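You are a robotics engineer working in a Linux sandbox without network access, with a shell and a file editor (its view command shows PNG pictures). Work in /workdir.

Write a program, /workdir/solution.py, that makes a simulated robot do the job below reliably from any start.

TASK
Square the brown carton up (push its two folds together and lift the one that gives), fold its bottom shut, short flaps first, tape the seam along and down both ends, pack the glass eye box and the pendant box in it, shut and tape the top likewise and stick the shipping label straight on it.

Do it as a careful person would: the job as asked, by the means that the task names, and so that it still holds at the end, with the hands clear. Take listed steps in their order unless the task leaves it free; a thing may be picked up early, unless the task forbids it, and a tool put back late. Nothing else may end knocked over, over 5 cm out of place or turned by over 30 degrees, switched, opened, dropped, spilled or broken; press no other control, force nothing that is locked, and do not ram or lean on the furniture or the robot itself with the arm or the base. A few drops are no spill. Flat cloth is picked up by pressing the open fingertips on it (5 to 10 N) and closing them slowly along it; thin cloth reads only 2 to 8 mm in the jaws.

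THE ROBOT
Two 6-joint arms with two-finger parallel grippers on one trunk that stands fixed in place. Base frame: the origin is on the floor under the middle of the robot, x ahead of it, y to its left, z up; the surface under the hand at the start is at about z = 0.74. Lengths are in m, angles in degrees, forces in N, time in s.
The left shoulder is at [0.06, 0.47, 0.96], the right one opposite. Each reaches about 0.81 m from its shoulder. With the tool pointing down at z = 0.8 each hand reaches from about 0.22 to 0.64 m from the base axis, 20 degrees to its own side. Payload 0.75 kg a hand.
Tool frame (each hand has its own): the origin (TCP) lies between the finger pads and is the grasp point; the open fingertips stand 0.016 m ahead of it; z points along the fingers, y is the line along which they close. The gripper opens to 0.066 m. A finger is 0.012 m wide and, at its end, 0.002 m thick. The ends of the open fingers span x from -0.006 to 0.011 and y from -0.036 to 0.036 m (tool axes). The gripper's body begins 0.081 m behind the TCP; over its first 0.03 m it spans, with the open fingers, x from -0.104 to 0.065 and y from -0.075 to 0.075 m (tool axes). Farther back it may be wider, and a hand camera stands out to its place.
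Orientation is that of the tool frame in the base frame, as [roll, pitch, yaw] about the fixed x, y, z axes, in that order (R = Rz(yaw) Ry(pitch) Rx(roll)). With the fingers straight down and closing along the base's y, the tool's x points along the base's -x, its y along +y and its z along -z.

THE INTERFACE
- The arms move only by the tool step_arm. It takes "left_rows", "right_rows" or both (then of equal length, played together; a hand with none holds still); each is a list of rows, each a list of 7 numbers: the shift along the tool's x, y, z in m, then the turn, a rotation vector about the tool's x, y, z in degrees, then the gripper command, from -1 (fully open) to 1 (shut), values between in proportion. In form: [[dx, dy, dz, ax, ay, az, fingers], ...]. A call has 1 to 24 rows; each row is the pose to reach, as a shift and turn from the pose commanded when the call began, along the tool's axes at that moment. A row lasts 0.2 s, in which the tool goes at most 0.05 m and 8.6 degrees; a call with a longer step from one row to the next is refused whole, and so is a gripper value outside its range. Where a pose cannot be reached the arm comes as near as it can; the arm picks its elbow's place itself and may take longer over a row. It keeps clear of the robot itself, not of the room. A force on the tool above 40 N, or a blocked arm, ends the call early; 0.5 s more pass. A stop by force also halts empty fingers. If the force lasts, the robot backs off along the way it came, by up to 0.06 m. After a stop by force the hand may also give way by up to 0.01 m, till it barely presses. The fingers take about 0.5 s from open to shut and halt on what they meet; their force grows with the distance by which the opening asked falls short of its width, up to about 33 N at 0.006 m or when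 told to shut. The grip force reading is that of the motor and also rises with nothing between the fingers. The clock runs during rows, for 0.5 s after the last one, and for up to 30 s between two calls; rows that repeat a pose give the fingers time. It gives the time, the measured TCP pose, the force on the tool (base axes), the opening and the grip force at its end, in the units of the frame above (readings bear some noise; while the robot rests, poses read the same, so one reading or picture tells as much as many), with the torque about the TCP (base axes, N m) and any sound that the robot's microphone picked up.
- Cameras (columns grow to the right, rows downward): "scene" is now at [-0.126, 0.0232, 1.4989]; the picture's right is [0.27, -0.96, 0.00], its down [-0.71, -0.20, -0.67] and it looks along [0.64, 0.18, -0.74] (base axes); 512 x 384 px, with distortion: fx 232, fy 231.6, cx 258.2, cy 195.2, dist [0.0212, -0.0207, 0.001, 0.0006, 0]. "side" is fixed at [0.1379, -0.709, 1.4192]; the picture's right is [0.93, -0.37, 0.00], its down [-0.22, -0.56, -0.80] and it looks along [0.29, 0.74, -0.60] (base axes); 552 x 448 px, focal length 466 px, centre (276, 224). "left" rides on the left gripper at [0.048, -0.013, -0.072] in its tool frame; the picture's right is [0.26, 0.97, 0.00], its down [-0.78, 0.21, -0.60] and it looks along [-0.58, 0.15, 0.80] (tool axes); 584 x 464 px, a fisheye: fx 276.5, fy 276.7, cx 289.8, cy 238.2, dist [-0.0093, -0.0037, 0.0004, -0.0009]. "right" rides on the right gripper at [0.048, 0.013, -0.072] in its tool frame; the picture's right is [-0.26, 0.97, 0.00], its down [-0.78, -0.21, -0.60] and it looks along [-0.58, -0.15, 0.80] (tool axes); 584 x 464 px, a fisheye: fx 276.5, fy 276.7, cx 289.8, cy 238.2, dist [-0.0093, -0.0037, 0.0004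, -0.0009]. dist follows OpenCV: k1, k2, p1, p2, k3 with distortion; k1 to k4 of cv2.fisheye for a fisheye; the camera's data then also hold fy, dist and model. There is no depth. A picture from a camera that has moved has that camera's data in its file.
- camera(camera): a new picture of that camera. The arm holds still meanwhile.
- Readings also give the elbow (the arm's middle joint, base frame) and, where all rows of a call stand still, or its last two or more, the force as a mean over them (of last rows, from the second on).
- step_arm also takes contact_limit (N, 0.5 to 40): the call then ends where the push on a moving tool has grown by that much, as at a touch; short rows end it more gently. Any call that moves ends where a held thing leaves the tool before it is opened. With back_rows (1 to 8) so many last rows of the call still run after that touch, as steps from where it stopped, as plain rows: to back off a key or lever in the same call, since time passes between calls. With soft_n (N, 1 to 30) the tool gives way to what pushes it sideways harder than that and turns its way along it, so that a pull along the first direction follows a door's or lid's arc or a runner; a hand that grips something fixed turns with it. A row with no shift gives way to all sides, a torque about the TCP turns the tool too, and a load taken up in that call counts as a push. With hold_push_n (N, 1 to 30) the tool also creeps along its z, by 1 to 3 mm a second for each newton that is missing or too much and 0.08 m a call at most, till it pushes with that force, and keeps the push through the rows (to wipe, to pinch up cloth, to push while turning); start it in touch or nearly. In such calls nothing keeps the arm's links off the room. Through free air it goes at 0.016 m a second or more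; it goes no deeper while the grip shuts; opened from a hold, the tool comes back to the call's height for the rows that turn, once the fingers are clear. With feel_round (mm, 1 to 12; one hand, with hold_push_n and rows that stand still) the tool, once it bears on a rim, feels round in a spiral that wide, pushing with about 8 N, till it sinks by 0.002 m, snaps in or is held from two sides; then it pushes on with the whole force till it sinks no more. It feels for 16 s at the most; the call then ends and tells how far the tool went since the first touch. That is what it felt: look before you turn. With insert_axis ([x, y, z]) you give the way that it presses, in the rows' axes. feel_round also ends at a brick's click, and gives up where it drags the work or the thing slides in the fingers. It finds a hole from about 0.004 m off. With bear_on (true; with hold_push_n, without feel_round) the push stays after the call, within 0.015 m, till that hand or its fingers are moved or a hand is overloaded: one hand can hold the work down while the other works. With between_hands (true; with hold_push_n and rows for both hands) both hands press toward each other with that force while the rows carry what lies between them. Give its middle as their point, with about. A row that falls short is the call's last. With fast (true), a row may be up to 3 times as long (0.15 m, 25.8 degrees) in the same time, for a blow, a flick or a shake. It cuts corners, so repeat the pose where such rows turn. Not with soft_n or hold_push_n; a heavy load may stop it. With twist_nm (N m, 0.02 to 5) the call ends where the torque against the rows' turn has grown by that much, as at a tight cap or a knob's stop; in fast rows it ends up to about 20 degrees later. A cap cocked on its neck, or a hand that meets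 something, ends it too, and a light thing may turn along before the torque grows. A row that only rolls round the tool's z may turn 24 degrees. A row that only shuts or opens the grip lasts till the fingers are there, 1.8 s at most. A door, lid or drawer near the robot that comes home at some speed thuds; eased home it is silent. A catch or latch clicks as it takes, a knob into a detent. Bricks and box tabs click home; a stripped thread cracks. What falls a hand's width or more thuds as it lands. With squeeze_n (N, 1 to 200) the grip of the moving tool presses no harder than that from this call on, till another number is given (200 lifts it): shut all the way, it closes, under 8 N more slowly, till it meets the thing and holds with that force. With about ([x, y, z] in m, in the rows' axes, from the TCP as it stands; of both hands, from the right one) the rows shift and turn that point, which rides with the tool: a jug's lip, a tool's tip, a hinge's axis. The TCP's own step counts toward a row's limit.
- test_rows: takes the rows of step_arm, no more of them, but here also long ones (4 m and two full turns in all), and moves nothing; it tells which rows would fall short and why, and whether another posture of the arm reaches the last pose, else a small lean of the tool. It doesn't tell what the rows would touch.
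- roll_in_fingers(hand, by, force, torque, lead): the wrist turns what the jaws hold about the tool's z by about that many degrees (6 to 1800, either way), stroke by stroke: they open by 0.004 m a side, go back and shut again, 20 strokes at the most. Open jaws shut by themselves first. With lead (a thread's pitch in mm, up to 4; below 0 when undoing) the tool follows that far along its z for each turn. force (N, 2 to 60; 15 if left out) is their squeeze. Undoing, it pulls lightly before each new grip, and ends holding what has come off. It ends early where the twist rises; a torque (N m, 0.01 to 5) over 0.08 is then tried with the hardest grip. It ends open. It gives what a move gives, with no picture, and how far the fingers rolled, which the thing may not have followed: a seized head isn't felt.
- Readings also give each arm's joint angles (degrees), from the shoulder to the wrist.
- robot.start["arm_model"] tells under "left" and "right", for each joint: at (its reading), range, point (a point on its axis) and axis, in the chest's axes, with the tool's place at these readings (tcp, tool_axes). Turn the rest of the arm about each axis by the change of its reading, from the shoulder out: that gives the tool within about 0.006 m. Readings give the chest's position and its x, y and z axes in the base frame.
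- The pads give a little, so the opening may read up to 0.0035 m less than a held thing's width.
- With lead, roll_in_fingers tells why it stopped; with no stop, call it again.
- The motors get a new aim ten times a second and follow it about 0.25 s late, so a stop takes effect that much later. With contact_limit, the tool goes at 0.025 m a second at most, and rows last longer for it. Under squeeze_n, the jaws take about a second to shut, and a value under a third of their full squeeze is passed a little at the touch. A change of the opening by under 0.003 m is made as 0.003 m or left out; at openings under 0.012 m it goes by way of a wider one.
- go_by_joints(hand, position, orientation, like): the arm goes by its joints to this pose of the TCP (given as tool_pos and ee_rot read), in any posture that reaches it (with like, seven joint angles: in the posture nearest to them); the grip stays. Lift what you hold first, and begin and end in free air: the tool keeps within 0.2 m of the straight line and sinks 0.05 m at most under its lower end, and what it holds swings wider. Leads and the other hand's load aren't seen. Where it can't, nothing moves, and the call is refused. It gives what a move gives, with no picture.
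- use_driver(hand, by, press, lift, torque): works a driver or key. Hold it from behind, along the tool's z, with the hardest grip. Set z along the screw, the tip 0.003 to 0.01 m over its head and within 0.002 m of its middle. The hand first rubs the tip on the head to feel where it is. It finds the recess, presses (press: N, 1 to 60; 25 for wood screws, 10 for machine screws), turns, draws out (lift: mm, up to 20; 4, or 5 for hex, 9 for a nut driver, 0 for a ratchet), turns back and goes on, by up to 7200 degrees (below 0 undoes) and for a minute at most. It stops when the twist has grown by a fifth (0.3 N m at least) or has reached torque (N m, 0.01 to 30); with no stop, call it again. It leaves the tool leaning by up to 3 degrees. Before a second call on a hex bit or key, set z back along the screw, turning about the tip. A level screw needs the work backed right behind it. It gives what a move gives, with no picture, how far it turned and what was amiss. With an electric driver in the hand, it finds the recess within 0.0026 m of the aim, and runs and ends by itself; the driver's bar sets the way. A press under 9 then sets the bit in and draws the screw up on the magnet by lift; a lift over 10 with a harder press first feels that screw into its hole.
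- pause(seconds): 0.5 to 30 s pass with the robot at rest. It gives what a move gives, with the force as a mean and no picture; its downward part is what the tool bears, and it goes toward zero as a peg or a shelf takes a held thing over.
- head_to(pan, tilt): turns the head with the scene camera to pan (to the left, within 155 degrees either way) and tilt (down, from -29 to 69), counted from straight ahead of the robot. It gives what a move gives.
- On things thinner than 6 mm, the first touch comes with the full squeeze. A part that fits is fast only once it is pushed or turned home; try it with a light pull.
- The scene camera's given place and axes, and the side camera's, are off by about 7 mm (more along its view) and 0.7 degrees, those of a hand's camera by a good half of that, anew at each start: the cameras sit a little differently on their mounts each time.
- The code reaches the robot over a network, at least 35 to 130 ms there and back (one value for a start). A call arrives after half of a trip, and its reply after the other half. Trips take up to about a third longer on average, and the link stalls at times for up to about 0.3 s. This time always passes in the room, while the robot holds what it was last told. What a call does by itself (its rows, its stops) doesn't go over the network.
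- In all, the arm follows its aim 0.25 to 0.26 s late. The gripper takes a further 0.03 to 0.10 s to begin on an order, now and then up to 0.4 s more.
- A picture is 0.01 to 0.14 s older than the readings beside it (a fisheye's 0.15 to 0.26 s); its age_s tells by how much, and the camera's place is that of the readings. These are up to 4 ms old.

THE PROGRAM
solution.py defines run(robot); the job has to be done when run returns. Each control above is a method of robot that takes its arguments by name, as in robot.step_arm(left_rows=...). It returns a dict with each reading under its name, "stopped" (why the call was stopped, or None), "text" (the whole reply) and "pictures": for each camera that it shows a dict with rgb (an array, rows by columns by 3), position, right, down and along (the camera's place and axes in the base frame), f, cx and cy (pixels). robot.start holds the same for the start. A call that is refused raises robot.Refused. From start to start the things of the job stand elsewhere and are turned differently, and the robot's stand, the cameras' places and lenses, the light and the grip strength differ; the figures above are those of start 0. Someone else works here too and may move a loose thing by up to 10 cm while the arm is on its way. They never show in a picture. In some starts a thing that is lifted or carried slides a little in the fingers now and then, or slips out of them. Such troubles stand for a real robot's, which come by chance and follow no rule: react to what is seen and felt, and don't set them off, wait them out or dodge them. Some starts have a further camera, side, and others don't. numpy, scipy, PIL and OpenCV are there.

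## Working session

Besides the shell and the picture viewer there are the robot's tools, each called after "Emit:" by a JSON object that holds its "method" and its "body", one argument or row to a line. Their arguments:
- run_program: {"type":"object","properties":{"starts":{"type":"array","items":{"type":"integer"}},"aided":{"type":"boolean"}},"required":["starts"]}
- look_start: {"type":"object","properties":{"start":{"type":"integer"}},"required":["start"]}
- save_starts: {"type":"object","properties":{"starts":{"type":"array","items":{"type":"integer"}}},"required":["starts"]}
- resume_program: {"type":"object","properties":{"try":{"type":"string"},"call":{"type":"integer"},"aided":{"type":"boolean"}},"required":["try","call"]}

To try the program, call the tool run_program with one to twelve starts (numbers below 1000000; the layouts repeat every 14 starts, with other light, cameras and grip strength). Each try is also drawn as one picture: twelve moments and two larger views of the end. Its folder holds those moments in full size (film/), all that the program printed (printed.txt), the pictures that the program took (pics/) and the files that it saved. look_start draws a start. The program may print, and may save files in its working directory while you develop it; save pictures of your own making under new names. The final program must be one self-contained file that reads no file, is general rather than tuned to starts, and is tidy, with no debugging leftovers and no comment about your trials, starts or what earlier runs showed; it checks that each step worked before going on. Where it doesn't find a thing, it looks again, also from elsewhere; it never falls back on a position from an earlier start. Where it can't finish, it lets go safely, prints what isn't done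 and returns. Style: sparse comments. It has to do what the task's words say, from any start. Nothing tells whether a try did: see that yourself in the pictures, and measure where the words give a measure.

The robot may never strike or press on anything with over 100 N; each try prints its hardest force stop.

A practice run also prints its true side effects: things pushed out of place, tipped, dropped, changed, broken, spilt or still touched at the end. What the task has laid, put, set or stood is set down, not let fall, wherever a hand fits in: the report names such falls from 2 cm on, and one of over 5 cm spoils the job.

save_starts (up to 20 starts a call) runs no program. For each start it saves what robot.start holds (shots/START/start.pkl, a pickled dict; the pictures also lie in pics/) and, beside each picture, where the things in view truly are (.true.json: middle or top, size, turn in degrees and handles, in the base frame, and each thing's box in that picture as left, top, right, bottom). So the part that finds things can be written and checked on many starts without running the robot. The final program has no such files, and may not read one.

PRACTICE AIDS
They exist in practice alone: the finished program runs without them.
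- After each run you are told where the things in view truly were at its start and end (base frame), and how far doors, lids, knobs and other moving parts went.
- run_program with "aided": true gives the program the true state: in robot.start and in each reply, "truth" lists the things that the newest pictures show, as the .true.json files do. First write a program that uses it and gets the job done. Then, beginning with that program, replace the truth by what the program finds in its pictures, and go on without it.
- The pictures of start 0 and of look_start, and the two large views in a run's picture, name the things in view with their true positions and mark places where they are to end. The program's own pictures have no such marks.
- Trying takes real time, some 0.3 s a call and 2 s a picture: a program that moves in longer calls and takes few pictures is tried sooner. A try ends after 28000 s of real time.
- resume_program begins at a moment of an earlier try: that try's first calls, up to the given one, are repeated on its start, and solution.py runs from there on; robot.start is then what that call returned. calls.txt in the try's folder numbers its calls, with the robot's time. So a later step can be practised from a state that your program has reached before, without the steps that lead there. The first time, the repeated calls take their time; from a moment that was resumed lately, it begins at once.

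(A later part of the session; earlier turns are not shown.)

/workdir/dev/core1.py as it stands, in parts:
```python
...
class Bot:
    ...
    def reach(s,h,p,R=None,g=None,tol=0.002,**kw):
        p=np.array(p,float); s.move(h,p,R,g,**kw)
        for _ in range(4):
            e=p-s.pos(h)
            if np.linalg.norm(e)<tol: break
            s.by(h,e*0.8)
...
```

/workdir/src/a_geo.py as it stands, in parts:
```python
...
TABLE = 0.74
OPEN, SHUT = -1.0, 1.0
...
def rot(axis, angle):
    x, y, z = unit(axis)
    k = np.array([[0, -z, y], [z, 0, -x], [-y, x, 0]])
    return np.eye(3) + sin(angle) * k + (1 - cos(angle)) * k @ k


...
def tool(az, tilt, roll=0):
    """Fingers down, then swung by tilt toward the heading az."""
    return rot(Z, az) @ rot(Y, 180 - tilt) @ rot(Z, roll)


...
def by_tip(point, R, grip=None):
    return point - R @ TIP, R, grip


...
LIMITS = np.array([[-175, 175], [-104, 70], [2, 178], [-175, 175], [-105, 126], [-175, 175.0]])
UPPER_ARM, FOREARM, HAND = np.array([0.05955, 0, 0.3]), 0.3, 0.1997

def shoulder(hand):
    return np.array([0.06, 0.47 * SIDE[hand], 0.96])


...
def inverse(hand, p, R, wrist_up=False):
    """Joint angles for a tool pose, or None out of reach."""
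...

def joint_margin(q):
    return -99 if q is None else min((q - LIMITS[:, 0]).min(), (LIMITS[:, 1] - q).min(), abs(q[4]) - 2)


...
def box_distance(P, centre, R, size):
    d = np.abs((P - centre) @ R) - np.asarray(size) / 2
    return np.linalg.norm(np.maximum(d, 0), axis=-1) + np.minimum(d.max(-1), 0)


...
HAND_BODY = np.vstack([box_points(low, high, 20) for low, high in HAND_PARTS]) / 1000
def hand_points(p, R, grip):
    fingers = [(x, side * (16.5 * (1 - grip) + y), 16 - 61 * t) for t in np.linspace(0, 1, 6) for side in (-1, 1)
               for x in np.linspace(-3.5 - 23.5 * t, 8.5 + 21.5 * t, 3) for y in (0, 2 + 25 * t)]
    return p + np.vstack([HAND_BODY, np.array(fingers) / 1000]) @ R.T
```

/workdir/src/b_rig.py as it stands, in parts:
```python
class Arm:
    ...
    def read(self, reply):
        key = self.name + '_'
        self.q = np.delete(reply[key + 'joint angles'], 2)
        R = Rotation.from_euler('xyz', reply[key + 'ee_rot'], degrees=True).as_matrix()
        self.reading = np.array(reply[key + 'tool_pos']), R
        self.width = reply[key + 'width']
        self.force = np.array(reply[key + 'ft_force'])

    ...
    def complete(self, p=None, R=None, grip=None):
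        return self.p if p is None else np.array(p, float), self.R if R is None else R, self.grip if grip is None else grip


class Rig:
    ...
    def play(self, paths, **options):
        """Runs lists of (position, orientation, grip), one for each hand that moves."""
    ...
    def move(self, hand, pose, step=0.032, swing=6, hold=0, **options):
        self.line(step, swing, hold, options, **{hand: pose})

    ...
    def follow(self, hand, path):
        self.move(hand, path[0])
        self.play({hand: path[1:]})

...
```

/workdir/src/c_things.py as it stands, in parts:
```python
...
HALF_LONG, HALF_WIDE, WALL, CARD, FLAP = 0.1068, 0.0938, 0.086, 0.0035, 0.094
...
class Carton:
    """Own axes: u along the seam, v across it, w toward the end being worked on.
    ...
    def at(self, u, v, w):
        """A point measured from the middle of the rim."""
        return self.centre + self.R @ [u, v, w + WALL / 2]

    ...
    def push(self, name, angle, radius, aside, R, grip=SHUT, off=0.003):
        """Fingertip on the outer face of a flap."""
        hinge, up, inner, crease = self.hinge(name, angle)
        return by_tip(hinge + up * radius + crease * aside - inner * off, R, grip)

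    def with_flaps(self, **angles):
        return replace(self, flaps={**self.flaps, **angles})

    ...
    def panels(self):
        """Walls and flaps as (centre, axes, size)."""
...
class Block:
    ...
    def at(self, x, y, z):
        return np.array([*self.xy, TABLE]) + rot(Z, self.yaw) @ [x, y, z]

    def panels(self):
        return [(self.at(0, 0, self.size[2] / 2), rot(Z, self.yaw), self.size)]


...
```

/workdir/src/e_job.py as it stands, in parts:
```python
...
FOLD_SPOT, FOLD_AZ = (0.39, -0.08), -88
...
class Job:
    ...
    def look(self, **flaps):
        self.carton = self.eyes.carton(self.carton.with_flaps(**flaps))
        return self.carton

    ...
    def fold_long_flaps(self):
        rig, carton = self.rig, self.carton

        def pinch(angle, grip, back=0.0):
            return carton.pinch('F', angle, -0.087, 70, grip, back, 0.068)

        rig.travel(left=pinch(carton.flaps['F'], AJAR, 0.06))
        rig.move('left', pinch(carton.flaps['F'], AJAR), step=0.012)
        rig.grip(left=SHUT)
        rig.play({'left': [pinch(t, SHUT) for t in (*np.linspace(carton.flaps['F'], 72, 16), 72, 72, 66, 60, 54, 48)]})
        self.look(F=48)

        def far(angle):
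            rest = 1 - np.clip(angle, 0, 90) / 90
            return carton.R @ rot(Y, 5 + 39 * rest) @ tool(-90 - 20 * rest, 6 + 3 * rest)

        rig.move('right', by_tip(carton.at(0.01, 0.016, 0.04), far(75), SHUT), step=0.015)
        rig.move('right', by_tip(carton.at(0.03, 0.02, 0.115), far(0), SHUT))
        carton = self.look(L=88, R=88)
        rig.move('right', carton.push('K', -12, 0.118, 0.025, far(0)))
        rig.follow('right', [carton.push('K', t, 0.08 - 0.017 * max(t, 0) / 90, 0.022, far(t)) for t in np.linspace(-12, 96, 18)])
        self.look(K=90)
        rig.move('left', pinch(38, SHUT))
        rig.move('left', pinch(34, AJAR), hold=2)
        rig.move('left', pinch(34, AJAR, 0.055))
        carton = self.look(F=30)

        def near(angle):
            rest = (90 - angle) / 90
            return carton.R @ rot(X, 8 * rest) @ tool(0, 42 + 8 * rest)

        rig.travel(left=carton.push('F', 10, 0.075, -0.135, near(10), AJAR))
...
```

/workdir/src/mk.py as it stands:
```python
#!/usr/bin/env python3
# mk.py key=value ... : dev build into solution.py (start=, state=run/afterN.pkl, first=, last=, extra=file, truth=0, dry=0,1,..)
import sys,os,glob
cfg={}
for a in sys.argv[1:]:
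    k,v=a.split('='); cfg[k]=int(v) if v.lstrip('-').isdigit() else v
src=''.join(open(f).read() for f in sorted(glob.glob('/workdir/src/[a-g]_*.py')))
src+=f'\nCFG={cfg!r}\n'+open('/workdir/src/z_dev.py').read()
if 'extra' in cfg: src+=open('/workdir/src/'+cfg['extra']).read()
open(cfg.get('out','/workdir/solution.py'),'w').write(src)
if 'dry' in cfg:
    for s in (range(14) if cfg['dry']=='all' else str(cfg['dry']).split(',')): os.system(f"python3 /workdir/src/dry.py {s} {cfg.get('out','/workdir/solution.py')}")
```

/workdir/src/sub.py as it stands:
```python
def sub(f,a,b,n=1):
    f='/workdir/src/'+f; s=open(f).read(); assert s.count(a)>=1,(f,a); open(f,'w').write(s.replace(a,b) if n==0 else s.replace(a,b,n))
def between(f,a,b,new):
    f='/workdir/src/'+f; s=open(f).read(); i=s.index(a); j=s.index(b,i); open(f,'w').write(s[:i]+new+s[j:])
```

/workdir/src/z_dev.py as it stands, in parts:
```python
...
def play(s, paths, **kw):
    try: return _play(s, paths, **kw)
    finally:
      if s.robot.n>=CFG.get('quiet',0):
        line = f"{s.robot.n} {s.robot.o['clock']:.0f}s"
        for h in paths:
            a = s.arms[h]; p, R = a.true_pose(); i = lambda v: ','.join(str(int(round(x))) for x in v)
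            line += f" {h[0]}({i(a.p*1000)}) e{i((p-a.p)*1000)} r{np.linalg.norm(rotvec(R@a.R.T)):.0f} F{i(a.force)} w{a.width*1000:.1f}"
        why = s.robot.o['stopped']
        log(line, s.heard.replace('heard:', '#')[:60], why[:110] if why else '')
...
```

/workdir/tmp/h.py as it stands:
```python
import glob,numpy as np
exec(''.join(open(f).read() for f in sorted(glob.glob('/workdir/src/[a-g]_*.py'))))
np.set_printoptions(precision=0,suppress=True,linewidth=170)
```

```bash
W=150 /workdir/lg
```

```text
/workdir/runs/066_start0/
STEP 4 fold_short_flaps
64 109s l(413,56,984) e0,0,-3 r0 F5,-5,1 w51.6 r(435,-209,984) e-1,1,-2 r1 F3,2,0 w52.1  
65 111s l(413,56,984) e-1,-1,-3 r0 F3,-3,0 w2.4 r(435,-209,984) e-2,2,-1 r0 F2,3,1 w2.4  
66 112s l(416,62,983) e-3,-2,-5 r1 F4,-6,0 w2.4 r(434,-214,987) e-2,3,-2 r0 F3,3,0 w2.4  
67 113s l(416,64,977) e-3,-2,-2 r1 F4,-5,0 w2.4 r(434,-214,982) e0,2,1 r1 F0,0,6 w2.4  
68 117s r(433,-158,984) e0,0,0 r0 F4,5,1 w2.4  
69 119s r(433,-158,984) e-1,1,-1 r1 F2,3,0 w52.1  
70 120s r(398,-141,1029) e-2,0,-2 r1 F0,0,-2 w52.1  
  SEE 71 (390,-77,876) az-87.6 sh88.5 L-30 R19 F-1 K-1 foot [295. -79. 877.] tilt 90
72 121s r(402,-144,1120) e0,1,-3 r0 F-3,-4,-2 w52.1  
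74 129s r(411,-168,1085) e0,-1,-1 r0 F-5,-4,-3 w0.0  
75 130s r(412,-192,1000) e1,0,1 r0 F6,3,0 w0.0  
76 133s r(407,-114,928) e5,-5,3 r1 F1,0,5 w0.0  
  SEE 77 (394,-74,876) az-86.8 sh88.3 L-29 R96 F-1 K-1 foot [299. -76. 876.] tilt 90
78 135s l(417,60,984) e0,0,-1 r0 F-4,4,-1 w52.1  
79 136s l(417,98,1031) e1,1,-4 r1 F4,-4,0 w52.1  
80 140s l(393,118,1038) e1,1,-3 r0 F3,-3,0 w0.0  
81 141s l(394,96,981) e-1,2,-2 r0 F1,0,1 w0.0  
82 145s l(397,-7,926) e4,-2,11 r1 F3,-4,8 w0.0  
  SEE 83 (389,-84,876) az-85.2 sh87.9 L84 R97 F-1 K-1 foot [295. -89. 876.] tilt 90
84 146s r(406,-119,927) e1,0,1 r1 F6,6,2 w0.0  
85 148s r(406,-86,927) e9,-8,2 r2 F-4,-8,2 w65.3  
86 149s l(393,33,956) e3,-1,-4 r0 F4,-3,-1 w0.0  
87 150s l(390,73,996) e1,0,-3 r1 F4,-2,-1 w0.0  
  SEE 88 (393,-73,876) az-82.5 sh89.2 L93 R99 F-1 K-4 foot [300. -84. 876.] tilt 90
SAVED after4 call 88
STEP 5 fold_long_flaps
89 152s l(280,58,1008) e0,0,-3 r0 F3,-4,-2 w51.8  
90 154s l(288,2,987) e2,0,0 r0 F-2,3,1 w51.8  
91 156s l(288,2,987) e0,-1,0 r0 F-3,6,0 w2.4  
92 161s l(339,9,965) e-1,1,-1 r1 F3,-3,-1 w2.4  
  SEE 93 (393,-72,876) az-82.5 sh89.2 L92 R99 F48 K-4 foot [299. -84. 876.] tilt 90
94 162s r(410,-84,975) e1,0,-2 r0 F6,6,1 w0.0  
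95 164s r(418,-111,1046) e1,-1,-2 r1 F6,2,1 w0.0  
  SEE 96 (394,-66,876) az-82.2 sh92.0 L86 R89 F48 K-2 foot [301. -83. 876.] tilt 90
ERROR KeyError('clock') fold_long_flaps:707 move:290 line:286 play:951
```

View /workdir/runs/066_start0/film.png

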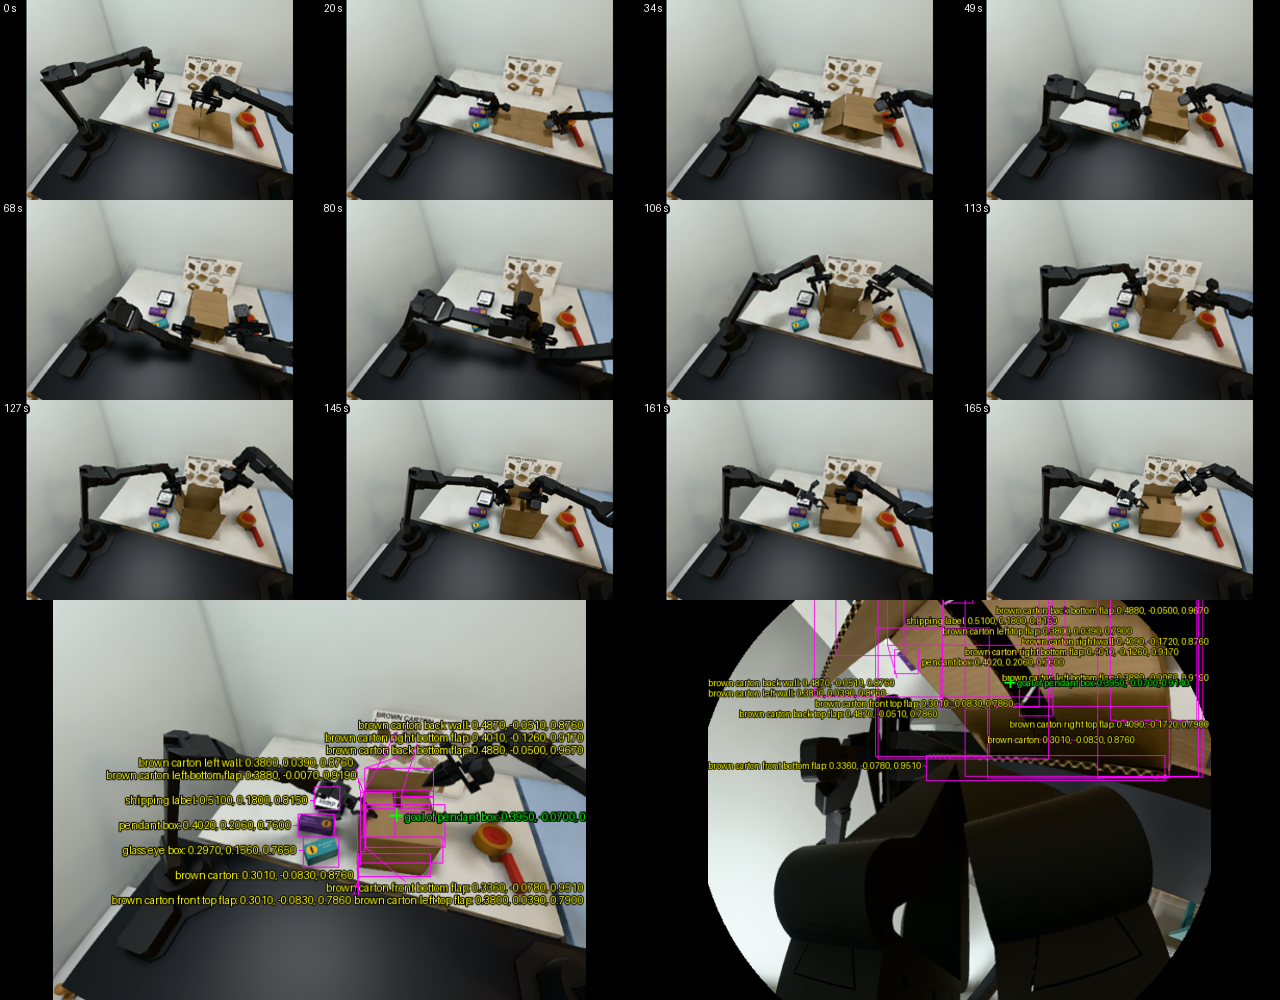

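```bash
cd /workdir/src; python3 - <<'E'
from sub import *
sub('z_dev.py',"s.robot.o['clock']:.0f","s.robot.o.get('clock',0):.0f")
sub('z_dev.py',"why = s.robot.o['stopped']","why = s.robot.o.get('stopped')")
sub('a_geo.py',"def joint_margin(q):",'''def lean_into_reach(hand, p, R, most=12):
    """Swings the tool a little toward the line from the shoulder where the wrist would be out of reach."""
    way = p - shoulder(hand)
    length = np.linalg.norm(way)
    allowed = np.arccos(np.clip((length ** 2 + HAND ** 2 - WRIST_REACH ** 2) / (2 * length * HAND), -1, 1))
    excess = np.degrees(np.arccos(np.clip(way @ R[:, 2] / length, -1, 1)) - allowed)
    return R if excess <= 0 else rot(np.cross(R[:, 2], way), min(excess, most)) @ R


def joint_margin(q):''')
sub('a_geo.py',"UPPER_ARM, FOREARM, HAND = np.array([0.05955, 0, 0.3]), 0.3, 0.1997","UPPER_ARM, FOREARM, HAND, WRIST_REACH = np.array([0.05955, 0, 0.3]), 0.3, 0.1997, 0.599")
sub('b_rig.py',"""        return self.p if p is None else np.array(p, float), self.R if R is None else R, self.grip if grip is None else grip""",
"""        p = self.p if p is None else np.array(p, float)
        R = lean_into_reach(self.name, p - self.cal[12:] / 1000, self.R if R is None else R)
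        return p, R, self.grip if grip is None else grip""")
between('e_job.py',"            return carton.R @ rot(Y, 5 + 39 * rest)","        rig.follow('right', [carton.push('K'",'''            return carton.R @ rot(Y, 5 + 43 * rest) @ tool(-90 - 24 * rest, 6 + 3 * rest)

        rig.move('right', by_tip(carton.at(0.01, 0.016, 0.04), far(75), SHUT), step=0.015)
        rig.move('right', by_tip(carton.at(0.05, 0.03, 0.112), far(0), SHUT))
        carton = self.look(L=88, R=88)
        rig.move('right', carton.push('K', -12, 0.114, 0.04, far(0)))
''')
E
python3 mk.py start=0 state=066_start0/after4.pkl last=6 dry=0 cc=1
```

```text
[0] calls 122 t 110 
  5:fold_long_flaps: R body-carton=-1@99, hands=16@111 
  6:to_tape_spot: hands=15@118
```

Emit:
{"method": "resume_program", "body": {
  "try": "066_start0",
  "call": 88,
  "aided": true
}}

```text
start 0: the program ran to its end; ended at 199 s after 28 calls; force stops 1, the hardest at 57 N; side effects: carton back bottom is still touched; carton front bottom is still touched; picture: runs/067_start0/film.png
truly, at the start (base frame, m): brown carton middle [0.412, -0.028, 0.742], turned -90.0 degrees; glass eye box middle [0.297, 0.156, 0.765], turned -52.0 degrees; brown carton inside top [0.375, -0.028, 0.836], turned -90.0 degrees; pendant box middle [0.402, 0.206, 0.76], turned 94.0 degrees; shipping label middle [0.51, 0.18, 0.815], turned -90.0 degrees; brown carton left bottom flap middle [0.326, -0.015, 0.749], turned to 0.0 degrees (shut 90.0, open 0.0); brown carton front bottom flap middle [0.322, -0.028, 0.742], turned to 0.0 degrees (shut 90.0, open 0.0); brown carton left wall middle [0.412, -0.015, 0.749], turned to 2.0 degrees (shut 90.0, open 0.0); brown carton back bottom flap middle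 [0.322, -0.212, 0.752], turned to 0.0 degrees (shut 90.0, open 0.0); brown carton back wall middle [0.412, -0.212, 0.752], turned to 178.0 degrees (shut 90.0, open 0.0); brown carton right bottom flap middle [0.326, -0.225, 0.745], turned to -0.0 degrees (shut 90.0, open 0.0); brown carton left top flap middle [0.498, -0.015, 0.749], turned to 0.0 degrees (shut 90.0, open 0.0); brown carton front top flap middle [0.502, -0.028, 0.742], turned to 0.0 degrees (shut 90.0, open 0.0); brown carton right wall middle [0.412, -0.225, 0.745], turned to 2.0 degrees (shut 90.0, open 0.0); brown carton back top flap middle [0.502, -0.212, 0.752], turned to 0.0 degrees (shut 90.0, open 0.0); brown carton right top flap middle [0.498, -0.225, 0.745], turned to -0.0 degrees (shut 90.0, open 0.0)
truly, at the end (base frame, m): brown carton middle [0.225, -0.039, 0.876], turned -118.0 degrees; glass eye box middle [0.297, 0.156, 0.765], turned -52.0 degrees; brown carton inside top [0.308, -0.083, 0.914], turned -118.0 degrees; pendant box middle [0.402, 0.206, 0.76], turned 94.0 degrees; shipping label middle [0.51, 0.18, 0.815], turned -90.0 degrees; brown carton left bottom flap middle [0.34, -0.028, 0.916], turned to 89.8 degrees (shut 90.0, open 0.0); brown carton back bottom flap middle [0.356, -0.101, 0.937], turned to 68.1 degrees (shut 90.0, open 0.0); brown carton right bottom flap middle [0.28, -0.132, 0.916], turned to 89.8 degrees (shut 90.0, open 0.0); brown carton front bottom flap middle [0.267, -0.061, 0.92], turned to 90.0 degrees (shut 90.0, open 0.0); brown carton right wall middle [0.26, -0.175, 0.876], turned to 92.0 degrees (shut 90.0, open 0.0); brown carton back wall middle [0.395, -0.122, 0.876], turned to 88.0 degrees (shut 90.0, open 0.0); brown carton left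 top flap middle [0.36, 0.014, 0.79], turned to 0.0 degrees (shut 90.0, open 0.0); brown carton right top flap middle [0.26, -0.174, 0.79], turned to -0.0 degrees (shut 90.0, open 0.0); brown carton back top flap middle [0.395, -0.122, 0.786], turned to -0.7 degrees (shut 90.0, open 0.0); brown carton front top flap middle [0.225, -0.038, 0.786], turned to -0.7 degrees (shut 90.0, open 0.0); label feeder middle [0.536, 0.18, 0.777], turned -90.0 degrees
truly, parts that move: brown carton left bottom flap turns from 90 (shut) to 0 (open) degrees: 0 at the start, -29.9 to 93 on the way, 89.8 at the end; brown carton front bottom flap turns from 90 (shut) to 0 (open) degrees: 0 at the start, -0.8 to 90.2 on the way, 90 at the end; brown carton left wall turns from 90 (shut) to 0 (open) degrees: 2 at the start, 2 to 92 on the way, 92 at the end; brown carton back bottom flap turns from 90 (shut) to 0 (open) degrees: 0 at the start, -4.7 to 68.1 on the way, 68.1 at the end; brown carton back wall turns from 90 (shut) to 0 (open) degrees: 178 at the start, 88 to 178 on the way, 88 at the end; brown carton right bottom flap turns from 90 (shut) to 0 (open) degrees: -0 at the start, -22.5 to 99.7 on the way, 89.8 at the end; brown carton left top flap turns from 90 (shut) to 0 (open) degrees: 0 at the start, 0 to 0 on the way, 0 at the end; brown carton front top flap turns from 90 (shut) to 0 (open) degrees: 0 at the start, -0.7 to 7.4 on the way, -0.7 at the end
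```

```bash
W=150 /workdir/lg
```

```text
/workdir/runs/067_start0/
STEP 5 fold_long_flaps
89 152s l(280,58,1008) e0,0,-3 r1 F3,-3,-1 w51.8  
90 154s l(288,2,987) e2,1,0 r0 F-1,3,0 w51.8  
91 156s l(288,2,987) e1,0,0 r0 F-4,4,0 w2.4  
92 161s l(339,9,965) e-2,0,-1 r1 F4,-4,0 w2.4  
  SEE 93 (393,-72,876) az-82.2 sh89.3 L92 R99 F48 K-4 foot [300. -84. 876.] tilt 90
94 162s r(410,-84,975) e0,-1,-2 r0 F6,5,1 w0.0  
95 164s r(431,-131,1042) e1,-2,-2 r1 F6,3,0 w0.0  
  SEE 96 (395,-66,876) az-81.9 sh91.9 L86 R89 F47 K-2 foot [302. -83. 876.] tilt 90
97 166s r(521,-98,1041) e0,-1,-1 r1 F-8,-3,-1 w0.0  
98 167s r(512,-81,1007) e-2,-1,2 r1 F7,4,2 w0.0  
99 171s r(429,-82,932) e23,-19,7 r4 F6,-2,10 w0.0  
  SEE 100 (354,-89,876) az-93.0 sh91.0 L87 R88 F50 K17 foot [260. -85. 876.] tilt 90
101 172s l(332,9,973) e-24,-9,-4 r3 F-3,-2,0 w3.2  
102 174s l(328,9,975) e-4,0,-3 r0 F2,-2,-1 w52.1  
103 175s l(331,61,991) e1,3,-5 r1 F3,-2,-1 w52.1  
  SEE 104 (344,-80,876) az-92.9 sh90.8 L85 R87 F32 K17 foot [250. -76. 876.] tilt 90
105 177s l(267,68,1006) e-1,0,-1 r0 F4,-3,0 w52.1  
106 178s l(263,5,1001) e-3,0,0 r0 F-1,3,0 w0.0  
107 181s l(325,1,930) e-3,-4,8 r1 F-4,5,7 w0.0  
  SEE 108 (344,-80,876) az-93.2 sh90.7 L90 R90 F90 K17 foot [250. -76. 876.] tilt 90
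109 182s l(324,2,927) e-2,-6,11 r1 F0,-3,9 w0.0  
110 185s l(349,1,927) e-4,-5,10 r1 F-5,6,8 w65.9  
111 186s r(428,-97,962) e3,-3,-4 r1 F4,5,0 w0.0  
  SEE 112 (332,-82,877) az-95.9 sh90.7 L90 R90 F90 K11 foot [238. -73. 877.] tilt 90
SAVED after5 call 112
STEP 6 to_tape_spot
113 188s r(329,-185,975) e12,-10,4 r2 F9,0,4 w0.0  
115 197s r(323,-170,975) e11,-9,3 r1 F2,-6,2 w49.1  
116 199s r(329,-172,963) e0,0,0 r0 F0,0,2 w49.7  stopped in row 4 (right hand): the force on the tool passed its limit at 57 N (the readings are from 
ERROR Trouble('stopped in row 4 (right hand): the force on the tool passed its limit at 57 N (the readings are from after the stop); the commanded pos
```

```bash
cd /workdir/src
python3 - <<'E'
from sub import *
sub('e_job.py',"-0.087, 70, grip, back, 0.068)","-0.091, 70, grip, back, 0.072)")
sub('e_job.py',"(*np.linspace(carton.flaps['F'], 72, 16), 72, 72, 66, 60, 54, 48)","np.linspace(carton.flaps['F'], 80, 18)")
sub('e_job.py',"self.look(F=48)","self.look(F=78)")
sub('e_job.py',"        rig.move('left', pinch(38, SHUT))\n","        rig.play({'left': [pinch(t, SHUT) for t in np.linspace(76, 40, 7)]})\n")
sub('e_job.py',"        rig.follow('right', [carton.push('K', t, 0.08 - 0.017 * max(t, 0) / 90, 0.022, far(t)) for t in np.linspace(-12, 96, 18)])\n",
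"""        way = [carton.push('K', t, 0.078 - 0.015 * max(t, 0) / 90, 0.015, far(t)) for t in np.linspace(-12, 96, 18)]
        rig.follow('right', way[:7])
        self.look(K=25)
        rig.play({'right': way[7:12]})
        self.look(K=55)
        rig.play({'right': way[12:]})
""")
E
python3 mk.py start=0 state=066_start0/after4.pkl last=6 dry=0 cc=1
```

```text
[0] calls 126 t 113 
  5:fold_long_flaps: hands=11@115 
  6:to_tape_spot: hands=15@122
```

Emit:
{"method": "resume_program", "body": {
  "try": "066_start0",
  "call": 88,
  "aided": true
}}

```text
start 0: the program ran to its end; ended at 200 s after 32 calls; force stops 1, the hardest at 47 N; side effects: carton back bottom is still touched; carton front bottom is still touched; picture: runs/068_start0/film.png
truly, at the start (base frame, m): brown carton middle [0.412, -0.028, 0.742], turned -90.0 degrees; glass eye box middle [0.297, 0.156, 0.765], turned -52.0 degrees; brown carton inside top [0.375, -0.028, 0.836], turned -90.0 degrees; pendant box middle [0.402, 0.206, 0.76], turned 94.0 degrees; shipping label middle [0.51, 0.18, 0.815], turned -90.0 degrees; brown carton left bottom flap middle [0.326, -0.015, 0.749], turned to 0.0 degrees (shut 90.0, open 0.0); brown carton front bottom flap middle [0.322, -0.028, 0.742], turned to 0.0 degrees (shut 90.0, open 0.0); brown carton left wall middle [0.412, -0.015, 0.749], turned to 2.0 degrees (shut 90.0, open 0.0); brown carton back bottom flap middle [0.322, -0.212, 0.752], turned to 0.0 degrees (shut 90.0, open 0.0); brown carton back wall middle [0.412, -0.212, 0.752], turned to 178.0 degrees (shut 90.0, open 0.0); brown carton right bottom flap middle [0.326, -0.225, 0.745], turned to -0.0 degrees (shut 90.0, open 0.0); brown carton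 left top flap middle [0.498, -0.015, 0.749], turned to 0.0 degrees (shut 90.0, open 0.0); brown carton front top flap middle [0.502, -0.028, 0.742], turned to 0.0 degrees (shut 90.0, open 0.0); brown carton right wall middle [0.412, -0.225, 0.745], turned to 2.0 degrees (shut 90.0, open 0.0); brown carton back top flap middle [0.502, -0.212, 0.752], turned to 0.0 degrees (shut 90.0, open 0.0); brown carton right top flap middle [0.498, -0.225, 0.745], turned to -0.0 degrees (shut 90.0, open 0.0)
truly, at the end (base frame, m): brown carton middle [0.215, -0.037, 0.876], turned -113.0 degrees; glass eye box middle [0.297, 0.156, 0.765], turned -52.0 degrees; brown carton inside top [0.302, -0.073, 0.914], turned -113.0 degrees; pendant box middle [0.402, 0.206, 0.76], turned 94.0 degrees; shipping label middle [0.51, 0.18, 0.815], turned -90.0 degrees; brown carton left bottom flap middle [0.323, -0.02, 0.916], turned to 89.7 degrees (shut 90.0, open 0.0); brown carton left wall middle [0.342, 0.022, 0.876], turned to 88.0 degrees (shut 90.0, open 0.0); brown carton right bottom flap middle [0.279, -0.132, 0.916], turned to 89.7 degrees (shut 90.0, open 0.0); brown carton back bottom flap middle [0.347, -0.099, 0.937], turned to 68.4 degrees (shut 90.0, open 0.0); brown carton front bottom flap middle [0.259, -0.055, 0.92], turned to 89.9 degrees (shut 90.0, open 0.0); brown carton right wall middle [0.26, -0.175, 0.876], turned to 88.0 degrees (shut 90.0, open 0.0); brown carton back wall middle [0.387, -0.115, 0.876], turned to 92.0 degrees (shut 90.0, open 0.0); brown carton left top flap middle [0.342, 0.022, 0.79], turned to 0.0 degrees (shut 90.0, open 0.0); brown carton right top flap middle [0.26, -0.175, 0.79], turned to -0.0 degrees (shut 90.0, open 0.0); brown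 carton front top flap middle [0.215, -0.037, 0.786], turned to -0.5 degrees (shut 90.0, open 0.0); brown carton back top flap middle [0.386, -0.115, 0.786], turned to 1.1 degrees (shut 90.0, open 0.0)
truly, parts that move: brown carton left bottom flap turns from 90 (shut) to 0 (open) degrees: 0 at the start, 0 to 92.9 on the way, 89.7 at the end; brown carton front bottom flap turns from 90 (shut) to 0 (open) degrees: 0 at the start, -0.8 to 90.3 on the way, 89.9 at the end; brown carton left wall turns from 90 (shut) to 0 (open) degrees: 2 at the start, 2 to 92 on the way, 88 at the end; brown carton back bottom flap turns from 90 (shut) to 0 (open) degrees: 0 at the start, -4.4 to 68.4 on the way, 68.4 at the end; brown carton back wall turns from 90 (shut) to 0 (open) degrees: 178 at the start, 88 to 178 on the way, 92 at the end; brown carton right bottom flap turns from 90 (shut) to 0 (open) degrees: -0 at the start, -0 to 99.2 on the way, 89.7 at the end; brown carton left top flap turns from 90 (shut) to 0 (open) degrees: 0 at the start, 0 to 0 on the way, 0 at the end; brown carton front top flap turns from 90 (shut) to 0 (open) degrees: 0 at the start, -1.2 to 2.7 on the way, -0.5 at the end
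```

```bash
W=150 /workdir/lg
```

```text
/workdir/runs/068_start0/
STEP 5 fold_long_flaps
89 152s l(279,62,1012) e0,0,-2 r0 F3,-3,-1 w51.8  
90 154s l(287,6,991) e0,0,0 r0 F-1,3,0 w51.8  
91 156s l(287,6,991) e0,-1,0 r0 F-3,3,1 w2.4  
92 160s l(358,16,932) e-1,-1,1 r1 F-3,4,3 w2.4  
  SEE 93 (394,-74,876) az-82.4 sh89.6 L92 R99 F78 K-4 foot [301. -85. 876.] tilt 90
94 162s r(410,-84,975) e1,0,-2 r0 F6,5,1 w0.0  
95 164s r(431,-131,1042) e1,-2,-2 r1 F5,3,0 w0.0  
  SEE 96 (397,-72,877) az-81.9 sh90.4 L89 R89 F78 K-1 foot [303. -86. 877.] tilt 90
97 165s r(523,-106,1041) e0,-1,-1 r0 F-7,-3,-1 w0.0  
98 166s r(513,-82,1005) e1,-4,-3 r1 F10,4,2 w0.0  
99 168s r(464,-87,1000) e9,-10,0 r2 F10,3,4 w0.0  
  SEE 100 (384,-76,876) az-85.7 sh92.0 L89 R90 F78 K15 foot [290. -86. 876.] tilt 90
101 170s r(436,-87,973) e16,-14,2 r2 F2,-4,0 w0.0  
  SEE 102 (367,-82,876) az-93.2 sh92.0 L89 R90 F79 K18 foot [272. -81. 876.] tilt 90
103 172s r(430,-83,932) e23,-20,7 r4 F6,-3,8 w0.0  
  SEE 104 (357,-86,876) az-98.9 sh92.0 L89 R90 F79 K19 foot [262. -74. 876.] tilt 90
105 174s l(337,11,974) e-14,-5,-4 r3 F-3,2,0 w4.9  
106 175s l(331,10,979) e-1,-1,-2 r0 F3,-2,-2 w52.4  
107 176s l(335,63,994) e0,0,-3 r0 F3,-2,-2 w52.4  
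  SEE 108 (320,-67,876) az-99.9 sh91.1 L86 R88 F43 K7 foot [227. -53. 876.] tilt 90
109 179s l(261,89,1006) e1,1,-1 r1 F3,-2,-1 w52.4  
110 180s l(250,27,1001) e0,-1,-4 r0 F-1,2,0 w0.0  
111 183s l(311,14,930) e-2,-3,8 r1 F-4,4,7 w0.0  
  SEE 112 (322,-68,876) az-101.3 sh91.9 L90 R90 F90 K9 foot [229. -53. 876.] tilt 90
113 184s l(313,16,927) e-3,-5,11 r1 F-4,4,8 w0.0  
114 186s l(338,11,927) e-1,-4,10 r1 F-3,2,8 w65.9  
115 188s r(427,-98,962) e0,-3,-3 r0 F6,5,0 w0.0  
  SEE 116 (318,-66,876) az-100.5 sh91.8 L90 R90 F90 K7 foot [225. -52. 876.] tilt 90
SAVED after5 call 116
STEP 6 to_tape_spot
117 189s r(307,-169,975) e12,-7,6 r2 F7,0,6 w0.0  
119 199s r(302,-154,975) e10,-8,3 r1 F1,-6,2 w50.0  
120 200s r(311,-160,971) e0,0,0 r0 F-1,-1,1 w50.5  stopped in row 4 (right hand): the force on the tool passed its limit at 47 N (the readings are fro
ERROR Trouble('stopped in row 4 (right hand): the force on the tool passed its limit at 47 N (the readings are from after the stop); the commanded pos
```

```bash
cd /workdir/runs/068_start0; ls . film pics | tr '\n' ' '; cat /workdir/dev/mont.py | head -20
```

```text
.: after5.pkl calls.txt film film.png log.txt pics printed.txt see093.pkl see096.pkl see100.pkl see102.pkl see104.pkl see108.pkl see112.pkl see116.pkl solution.py  film: 00_150s.png 01_150s.png 02_160s.png 03_160s.png 04_164s.png 05_168s.png 06_172s.png 07_177s.png 08_183s.png 09_188s.png 10_199s.png 11_200s.png  pics: 114_scene.json 114_scene.png 120_scene.json 120_scene.png 123_scene.json 123_scene.png 127_scene.json 127_scene.png 129_scene.json 129_scene.png 131_scene.json 131_scene.png 135_scene.json 135_scene.png 139_scene.json 139_scene.png 143_scene.json 143_scene.png #!/usr/bin/env python3
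import sys,glob,os
from PIL import Image, ImageDraw
# usage: mont.py out cols scale files...
out,cols,scale=sys.argv[1],int(sys.argv[2]),float(sys.argv[3])
fs=sys.argv[4:]
ims=[]
for f in fs:
    crop=None
    if '@' in f: f,c=f.split('@'); crop=tuple(map(int,c.split(',')))
    im=Image.open(f).convert('RGB')
    if crop: im=im.crop(crop)
    im=im.resize((int(im.width*scale),int(im.height*scale)),Image.LANCZOS)
    ImageDraw.Draw(im).text((4,4),os.path.basename(f),fill=(255,0,0))
    ims.append(im)
w=max(i.width for i in ims);h=max(i.height for i in ims)
W=Image.new('RGB',(w*min(cols,len(ims)),h*((len(ims)+cols-1)//cols)))
for i,im in enumerate(ims): W.paste(im,((i%cols)*w,(i//cols)*h))
W.save(out)
```

```bash
cd /workdir/runs/068_start0; c=@210,90,400,250; python3 /workdir/dev/mont.py /workdir/tmp/m.png 3 2.2 pics/123_scene.png$c pics/127_scene.png$c pics/129_scene.png$c
```

```text
(no output)
```

View /workdir/tmp/m.png

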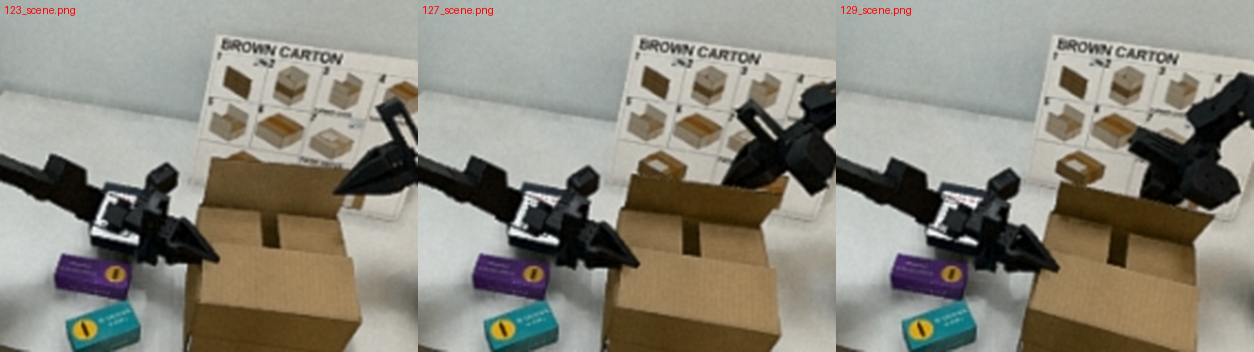

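```bash
cd /workdir/runs; sed -n '/STEP 5/,$p' 065_start0/log.txt | cut -c1-130 | head -14; echo; cat 034_start1/log.txt | cut -c1-210 | head -40
```

```text
STEP 5 fold_long_flaps
87 146s l(511,77,991) e4,1,-2 r1 F-4,3,-1 w0.0  
88 146s l(514,17,988) e-2,-3,-2 r0 F-4,4,-1 w0.0  
89 151s l(417,8,932) e20,14,6 r2 F4,2,6 w0.0  
  SEE 90 (365,-78,876) az-74.0 sh87.9 L96 R95 F-1 K22 foot [ 273. -101.  876.] tilt 90
91 152s r(388,-116,957) e3,1,-2 r0 F4,4,0 w65.6  
92 153s r(425,-102,960) e0,1,0 r0 F-6,-5,0 w65.6  
93 154s r(425,-102,930) e0,2,4 r1 F1,0,6 w65.3  
94 155s l(399,71,992) e1,-1,-1 r0 F3,-2,-1 w0.0  
  SEE 95 (390,-115,876) az-52.8 sh90.1 L92 R93 F-1 K10 foot [ 314. -172.  876.] tilt 90
96 158s l(199,-79,994) e-5,0,0 r1 F0,4,0 w0.0  
97 159s l(239,-131,994) e-1,2,-2 r0 F0,6,0 w0.0  
98 163s l(323,-67,931) e-13,-10,7 r2 F-4,0,9 w0.0  
  SEE 99 (396,-110,876) az-55.3 sh92.0 L93 R94 F90 K10 foot [ 320. -167.  876.] tilt 90

69 206 l [0.419 0.08  0.983] e [ 3  6 -1] [0 1 1] F [-6  3 -1] w 49.4
69 206 r [ 0.429 -0.212  0.983] e [ 1 -4 -4] [0 1 0] F [ 2  0 -2] w 49.4
70 208 l [0.399 0.069 0.987] e [ 5  6 -5] [0 1 1] F [ 5 -5  1] w 49.4
70 208 r [ 0.419 -0.202  0.987] e [ 0 -4 -4] [0 1 0] F [3 2 0] w 49.4
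71 210 l [0.399 0.069 0.987] e [ 1  2 -3] [0 1 0] F [ 2 -3  0] w 2.7
71 210 r [ 0.419 -0.202  0.987] e [-3  0 -2] [1 1 0] F [2 5 1] w 2.7
72 212 l [0.415 0.059 0.988] e [-2  2 -2] [0 1 0] F [-4  2 -2] w 2.3
72 212 r [ 0.435 -0.22   0.991] e [-4  2 -1] [1 0 1] F [-2  2 -2] w 2.7
73 213 l [0.415 0.062 0.981] e [0 1 0] [0 1 0] F [ 6 -7  2] w 2.3
73 213 r [ 0.435 -0.22   0.985] e [-3  0  2] [1 0 0] F [1 2 2] w 2.7
74 217 r [ 0.433 -0.161  0.987] e [0 0 0] [0 0 0] F [3 5 3] w 2.7
75 219 r [ 0.433 -0.161  0.987] e [ 0 -4 -2] [0 0 0] F [2 3 0] w 52.4
76 220 r [ 0.397 -0.144  1.032] e [ 0 -3 -4] [0 0 0] F [ 1  0 -2] w 52.4
TRUTH 77 pre ([0.298, -0.084, 0.878], -86.0, 90) lb=-30 fb=0 kb=-0 rb=18 lt=1 ft=1 kt=1 rt=0 lw=88 kw=92 rw=88
    [ 0.3925 -0.0805  0.921 ] -86
78 222 r [ 0.382 -0.181  1.068] e [ 1 -4 -4] [0 0 0] F [4 2 2] w 52.4
79 224 r [ 0.383 -0.197  1.002] e [-1 -4 -2] [0 0 0] F [3 2 0] w 0.0
80 227 r [ 0.381 -0.118  0.93 ] e [ 6 -6  4] [ 1 -1 -1] F [-2 -4  2] w 0.0
TRUTH 81 R90 ([0.301, -0.082, 0.876], -85.0, 90) lb=-30 fb=0 kb=-2 rb=92 lt=1 ft=0 kt=2 rt=0 lw=88 kw=92 rw=88
    [ 0.395  -0.0775  0.919 ] -85
82 228 l [0.414 0.059 0.988] e [ 4  7 -1] [0 1 1] F [-5  4 -2] w 52.4
83 229 l [0.412 0.097 1.034] e [ 7  6 -5] [0 1 1] F [ 5 -4  1] w 52.4
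TRUTH 84 Lfree ([0.301, -0.082, 0.876], -85.0, 90) lb=-21 fb=0 kb=-2 rb=92 lt=1 ft=0 kt=2 rt=0 lw=88 kw=92 rw=88
    [ 0.395  -0.0775  0.919 ] -85
85 233 l [0.363 0.112 1.038] e [ 5  5 -5] [0 1 1] F [ 4 -2  0] w 0.0
86 234 l [0.373 0.091 0.981] e [4 7 0] [0 1 0] F [1 0 2] w 0.0
87 238 l [ 0.381 -0.011  0.926] e [ 8  3 13] [-1  0  1] F [ 3 -4  8] w 0.0
TRUTH 88 L90 ([0.3, -0.082, 0.876], -85.0, 90) lb=82 fb=0 kb=-2 rb=92 lt=1 ft=1 kt=1 rt=0 lw=88 kw=92 rw=88
    [ 0.3945 -0.0765  0.919 ] -85
SAVED short call 88
[ 0.0462 -0.0143 -0.0019]
89 239 r [ 0.384 -0.114  0.927] e [ 4 -6  2] [ 0  0 -1] F [-4 -5  2] w 0.0
90 241 (l [ 0.381 -0.011  0.926] e [6 4 6] [-1  0  1] F [0 0 6] w 0.0
90 241 r [ 0.378 -0.081  0.927] e [ 7 -8  3] [ 0  0 -1] F [-4 -7  2] w 65.0
91 242 l [0.378 0.028 0.956] e [ 6  6 -4] [0 1 1] F [ 3 -4 -1] w 0.0
92 243 l [0.374 0.068 0.996] e [ 5  6 -5] [0 1 1] F [ 4 -3 -1] w 0.0
TRUTH 93 straddle ([0.301, -0.068, 0.876], -86.0, 90) lb=91 fb=0 kb=-2 rb=98 lt=1 ft=0 kt=2 rt=0 lw=88 kw=92 rw=88
    [ 0.3955 -0.0645  0.919 ] -86
94 245 l [0.512 0.09  0.991] e [ 4 10 -5] [0 1 1] F [-5  3  0] w 0.0
95 246 l [0.515 0.031 0.988] e [ 1  6 -4] [0 1 0] F [-5  3  0] w 0.0
```

```bash
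cd /workdir/runs; cat 034_start1/log.txt | cut -c1-160 | sed -n '41,62p'
```

```text
96 250 l [0.418 0.022 0.932] e [6 5 8] [-1  0  1] F [2 0 6] w 0.0
96 250 (r [ 0.378 -0.081  0.927] e [ 1 -2  3] [0 0 0] F [-1 -3  5] w 65.0
TRUTH 97 K90 ([0.295, -0.067, 0.876], -84.0, 90) lb=91 fb=0 kb=89 rb=98 lt=1 ft=3 kt=-0 rt=0 lw=88 kw=92 rw=88
    [ 0.389  -0.0595  0.919 ] -84
SAVED K call 97
98 251 r [ 0.382 -0.121  0.957] e [ 2 -3 -4] [ 0  0 -1] F [4 3 1] w 66.1
99 252 r [ 0.444 -0.094  0.96 ] e [ 1 -4 -2] [0 0 0] F [-5 -4 -1] w 66.1
100 254 r [ 0.444 -0.094  0.928] e [ 4 -3 12] [ 1 -1  0] F [ 2  2 18] w 66.1
101 255 l [0.411 0.086 0.992] e [ 4  6 -5] [0 1 0] F [ 4 -2  0] w 0.0
TRUTH 102 pressed ([0.296, -0.073, 0.876], -83.0, 90) lb=90 fb=-0 kb=90 rb=90 lt=1 ft=0 kt=2 rt=0 lw=88 kw=92 rw=88
    [ 0.3905 -0.063   0.919 ] -83
103 257 l [0.245 0.065 0.994] e [ 5  5 -3] [0 1 1] F [ 1 -4  0] w 0.0
104 258 l [0.253 0.    0.994] e [ 4  7 -1] [0 1 1] F [-1  3 -1] w 0.0
105 262 l [0.358 0.013 0.931] e [-4 -2  8] [-1  0  0] F [-2 -1  6] w 0.0
TRUTH 106 F90 ([0.305, -0.072, 0.876], -88.0, 90) lb=90 fb=89 kb=90 rb=90 lt=1 ft=0 kt=2 rt=0 lw=92 kw=88 rw=92
    [ 0.399  -0.0645  0.919 ] -88
SAVED F call 106
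107 263 l [0.371 0.013 0.925] e [-9 -5 13] [-1  1 -1] F [-8  6 12] w 0.0
107 263 (r [ 0.444 -0.094  0.928] e [10 -6 12] [ 1 -2  0] F [ 5  2 12] w 65.7
108 265 l [0.396 0.014 0.925] e [-5 -4 13] [-1  1  0] F [-8  6 12] w 65.7
109 267 r [ 0.407 -0.155  0.998] e [ 1 -3 -4] [0 0 0] F [4 2 0] w 66.1
TRUTH 110 held ([0.307, -0.071, 0.876], -91.0, 90) lb=90 fb=90 kb=90 rb=90 lt=1 ft=-1 kt=3 rt=0 lw=92 kw=88 rw=92
```

```bash
cd /workdir/src; cat > /workdir/tmp/s1.py <<'E'
exec(open('/workdir/tmp/h.py').read())
for top in (0,1):
 c=Carton(np.array([*FOLD_SPOT,TABLE+WALL/2+(0.007 if top else FLAP)]),FOLD_AZ)
 for lean in (-10,-22,):
  for roll in (0,180):
    print('top',top,'lean',lean,'roll',roll)
    for t in (0,30,58):
      p,R,g=c.pinch('K',t,0.06,lean,SHUT,0,0.076); R=R@rot(Z,roll); P=hand_points(p,R,g); cc=c.with_flaps(K=t,F=90,L=90,R=90)
      print('  ',t,inverse('right',p,R),round(1000*min(box_distance(P[:len(HAND_BODY)],*b).min() for b in cc.panels())),'cam',1000*c.R.T@(p+R@[-0.1,0,-0.1]-c.at(0,0,0)))
E
python3 /workdir/tmp/s1.py
```

```text
top 0 lean -10 roll 0
   0 [ 35.  35.  50.   8.  89. 123.] 43 cam [176.  94. 157.]
   30 [ 45.  13.  93. -17.  46. 139.] 43 cam [176.  15. 136.]
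   58 [  56.   10.  117.  -86.   35. -153.] 7 cam [176. -39.  83.]
top 0 lean -10 roll 180
   0 [ 35.  35.  50.   8.  89. -57.] 42 cam [-21.  94. 192.]
   30 [ 45.  13.  93. -17.  46. -41.] 42 cam [-21.  -2. 166.]
   58 [ 56.  10. 117. -86.  35.  27.] 8 cam [-21. -69. 102.]
top 0 lean -22 roll 0
   0 [ 31.  30.  62.  20.  78. 117.] 35 cam [190.  94. 131.]
   30 [ 40.  10. 100.   1.  34. 122.] 35 cam [190.  28. 114.]
   58 [  50.    7.  123. -112.   22. -132.] 5 cam [190. -18.  70.]
top 0 lean -22 roll 180
   0 [ 31.  30.  62.  20.  78. -63.] 35 cam [  5.  94. 206.]
   30 [ 40.  10. 100.   1.  34. -58.] 35 cam [  5.  -9. 179.]
   58 [  50.    7.  123. -112.   22.   48.] 5 cam [  5. -81. 109.]
top 1 lean -10 roll 0
   0 [ 35.  37.  65.   9.  73. 121.] 43 cam [176.  94. 157.]
   30 [ 45.  19. 101. -23.  32. 148.] 43 cam [176.  15. 136.]
   58 [  56.   22.  120. -108.   37. -127.] 7 cam [176. -39.  83.]
top 1 lean -10 roll 180
   0 [ 35.  37.  65.   9.  73. -59.] 42 cam [-21.  94. 192.]
   30 [ 45.  19. 101. -23.  32. -32.] 42 cam [-21.  -2. 166.]
   58 [  56.   22.  120. -108.   37.   53.] 8 cam [-21. -69. 102.]
top 1 lean -22 roll 0
   0 [ 31.  33.  74.  21.  64. 111.] 35 cam [190.  94. 131.]
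   30 [ 40.  17. 108.   1.  19. 122.] 35 cam [190.  28. 114.]
   58 [  50.   20.  126. -139.   31. -101.] 5 cam [190. -18.  70.]
top 1 lean -22 roll 180
   0 [ 31.  33.  74.  21.  64. -69.] 35 cam [  5.  94. 206.]
   30 [ 40.  17. 108.   1.  19. -58.] 35 cam [  5.  -9. 179.]
   58 [  50.   20.  126. -139.   31.   79.] 5 cam [  5. -81. 109.]
```

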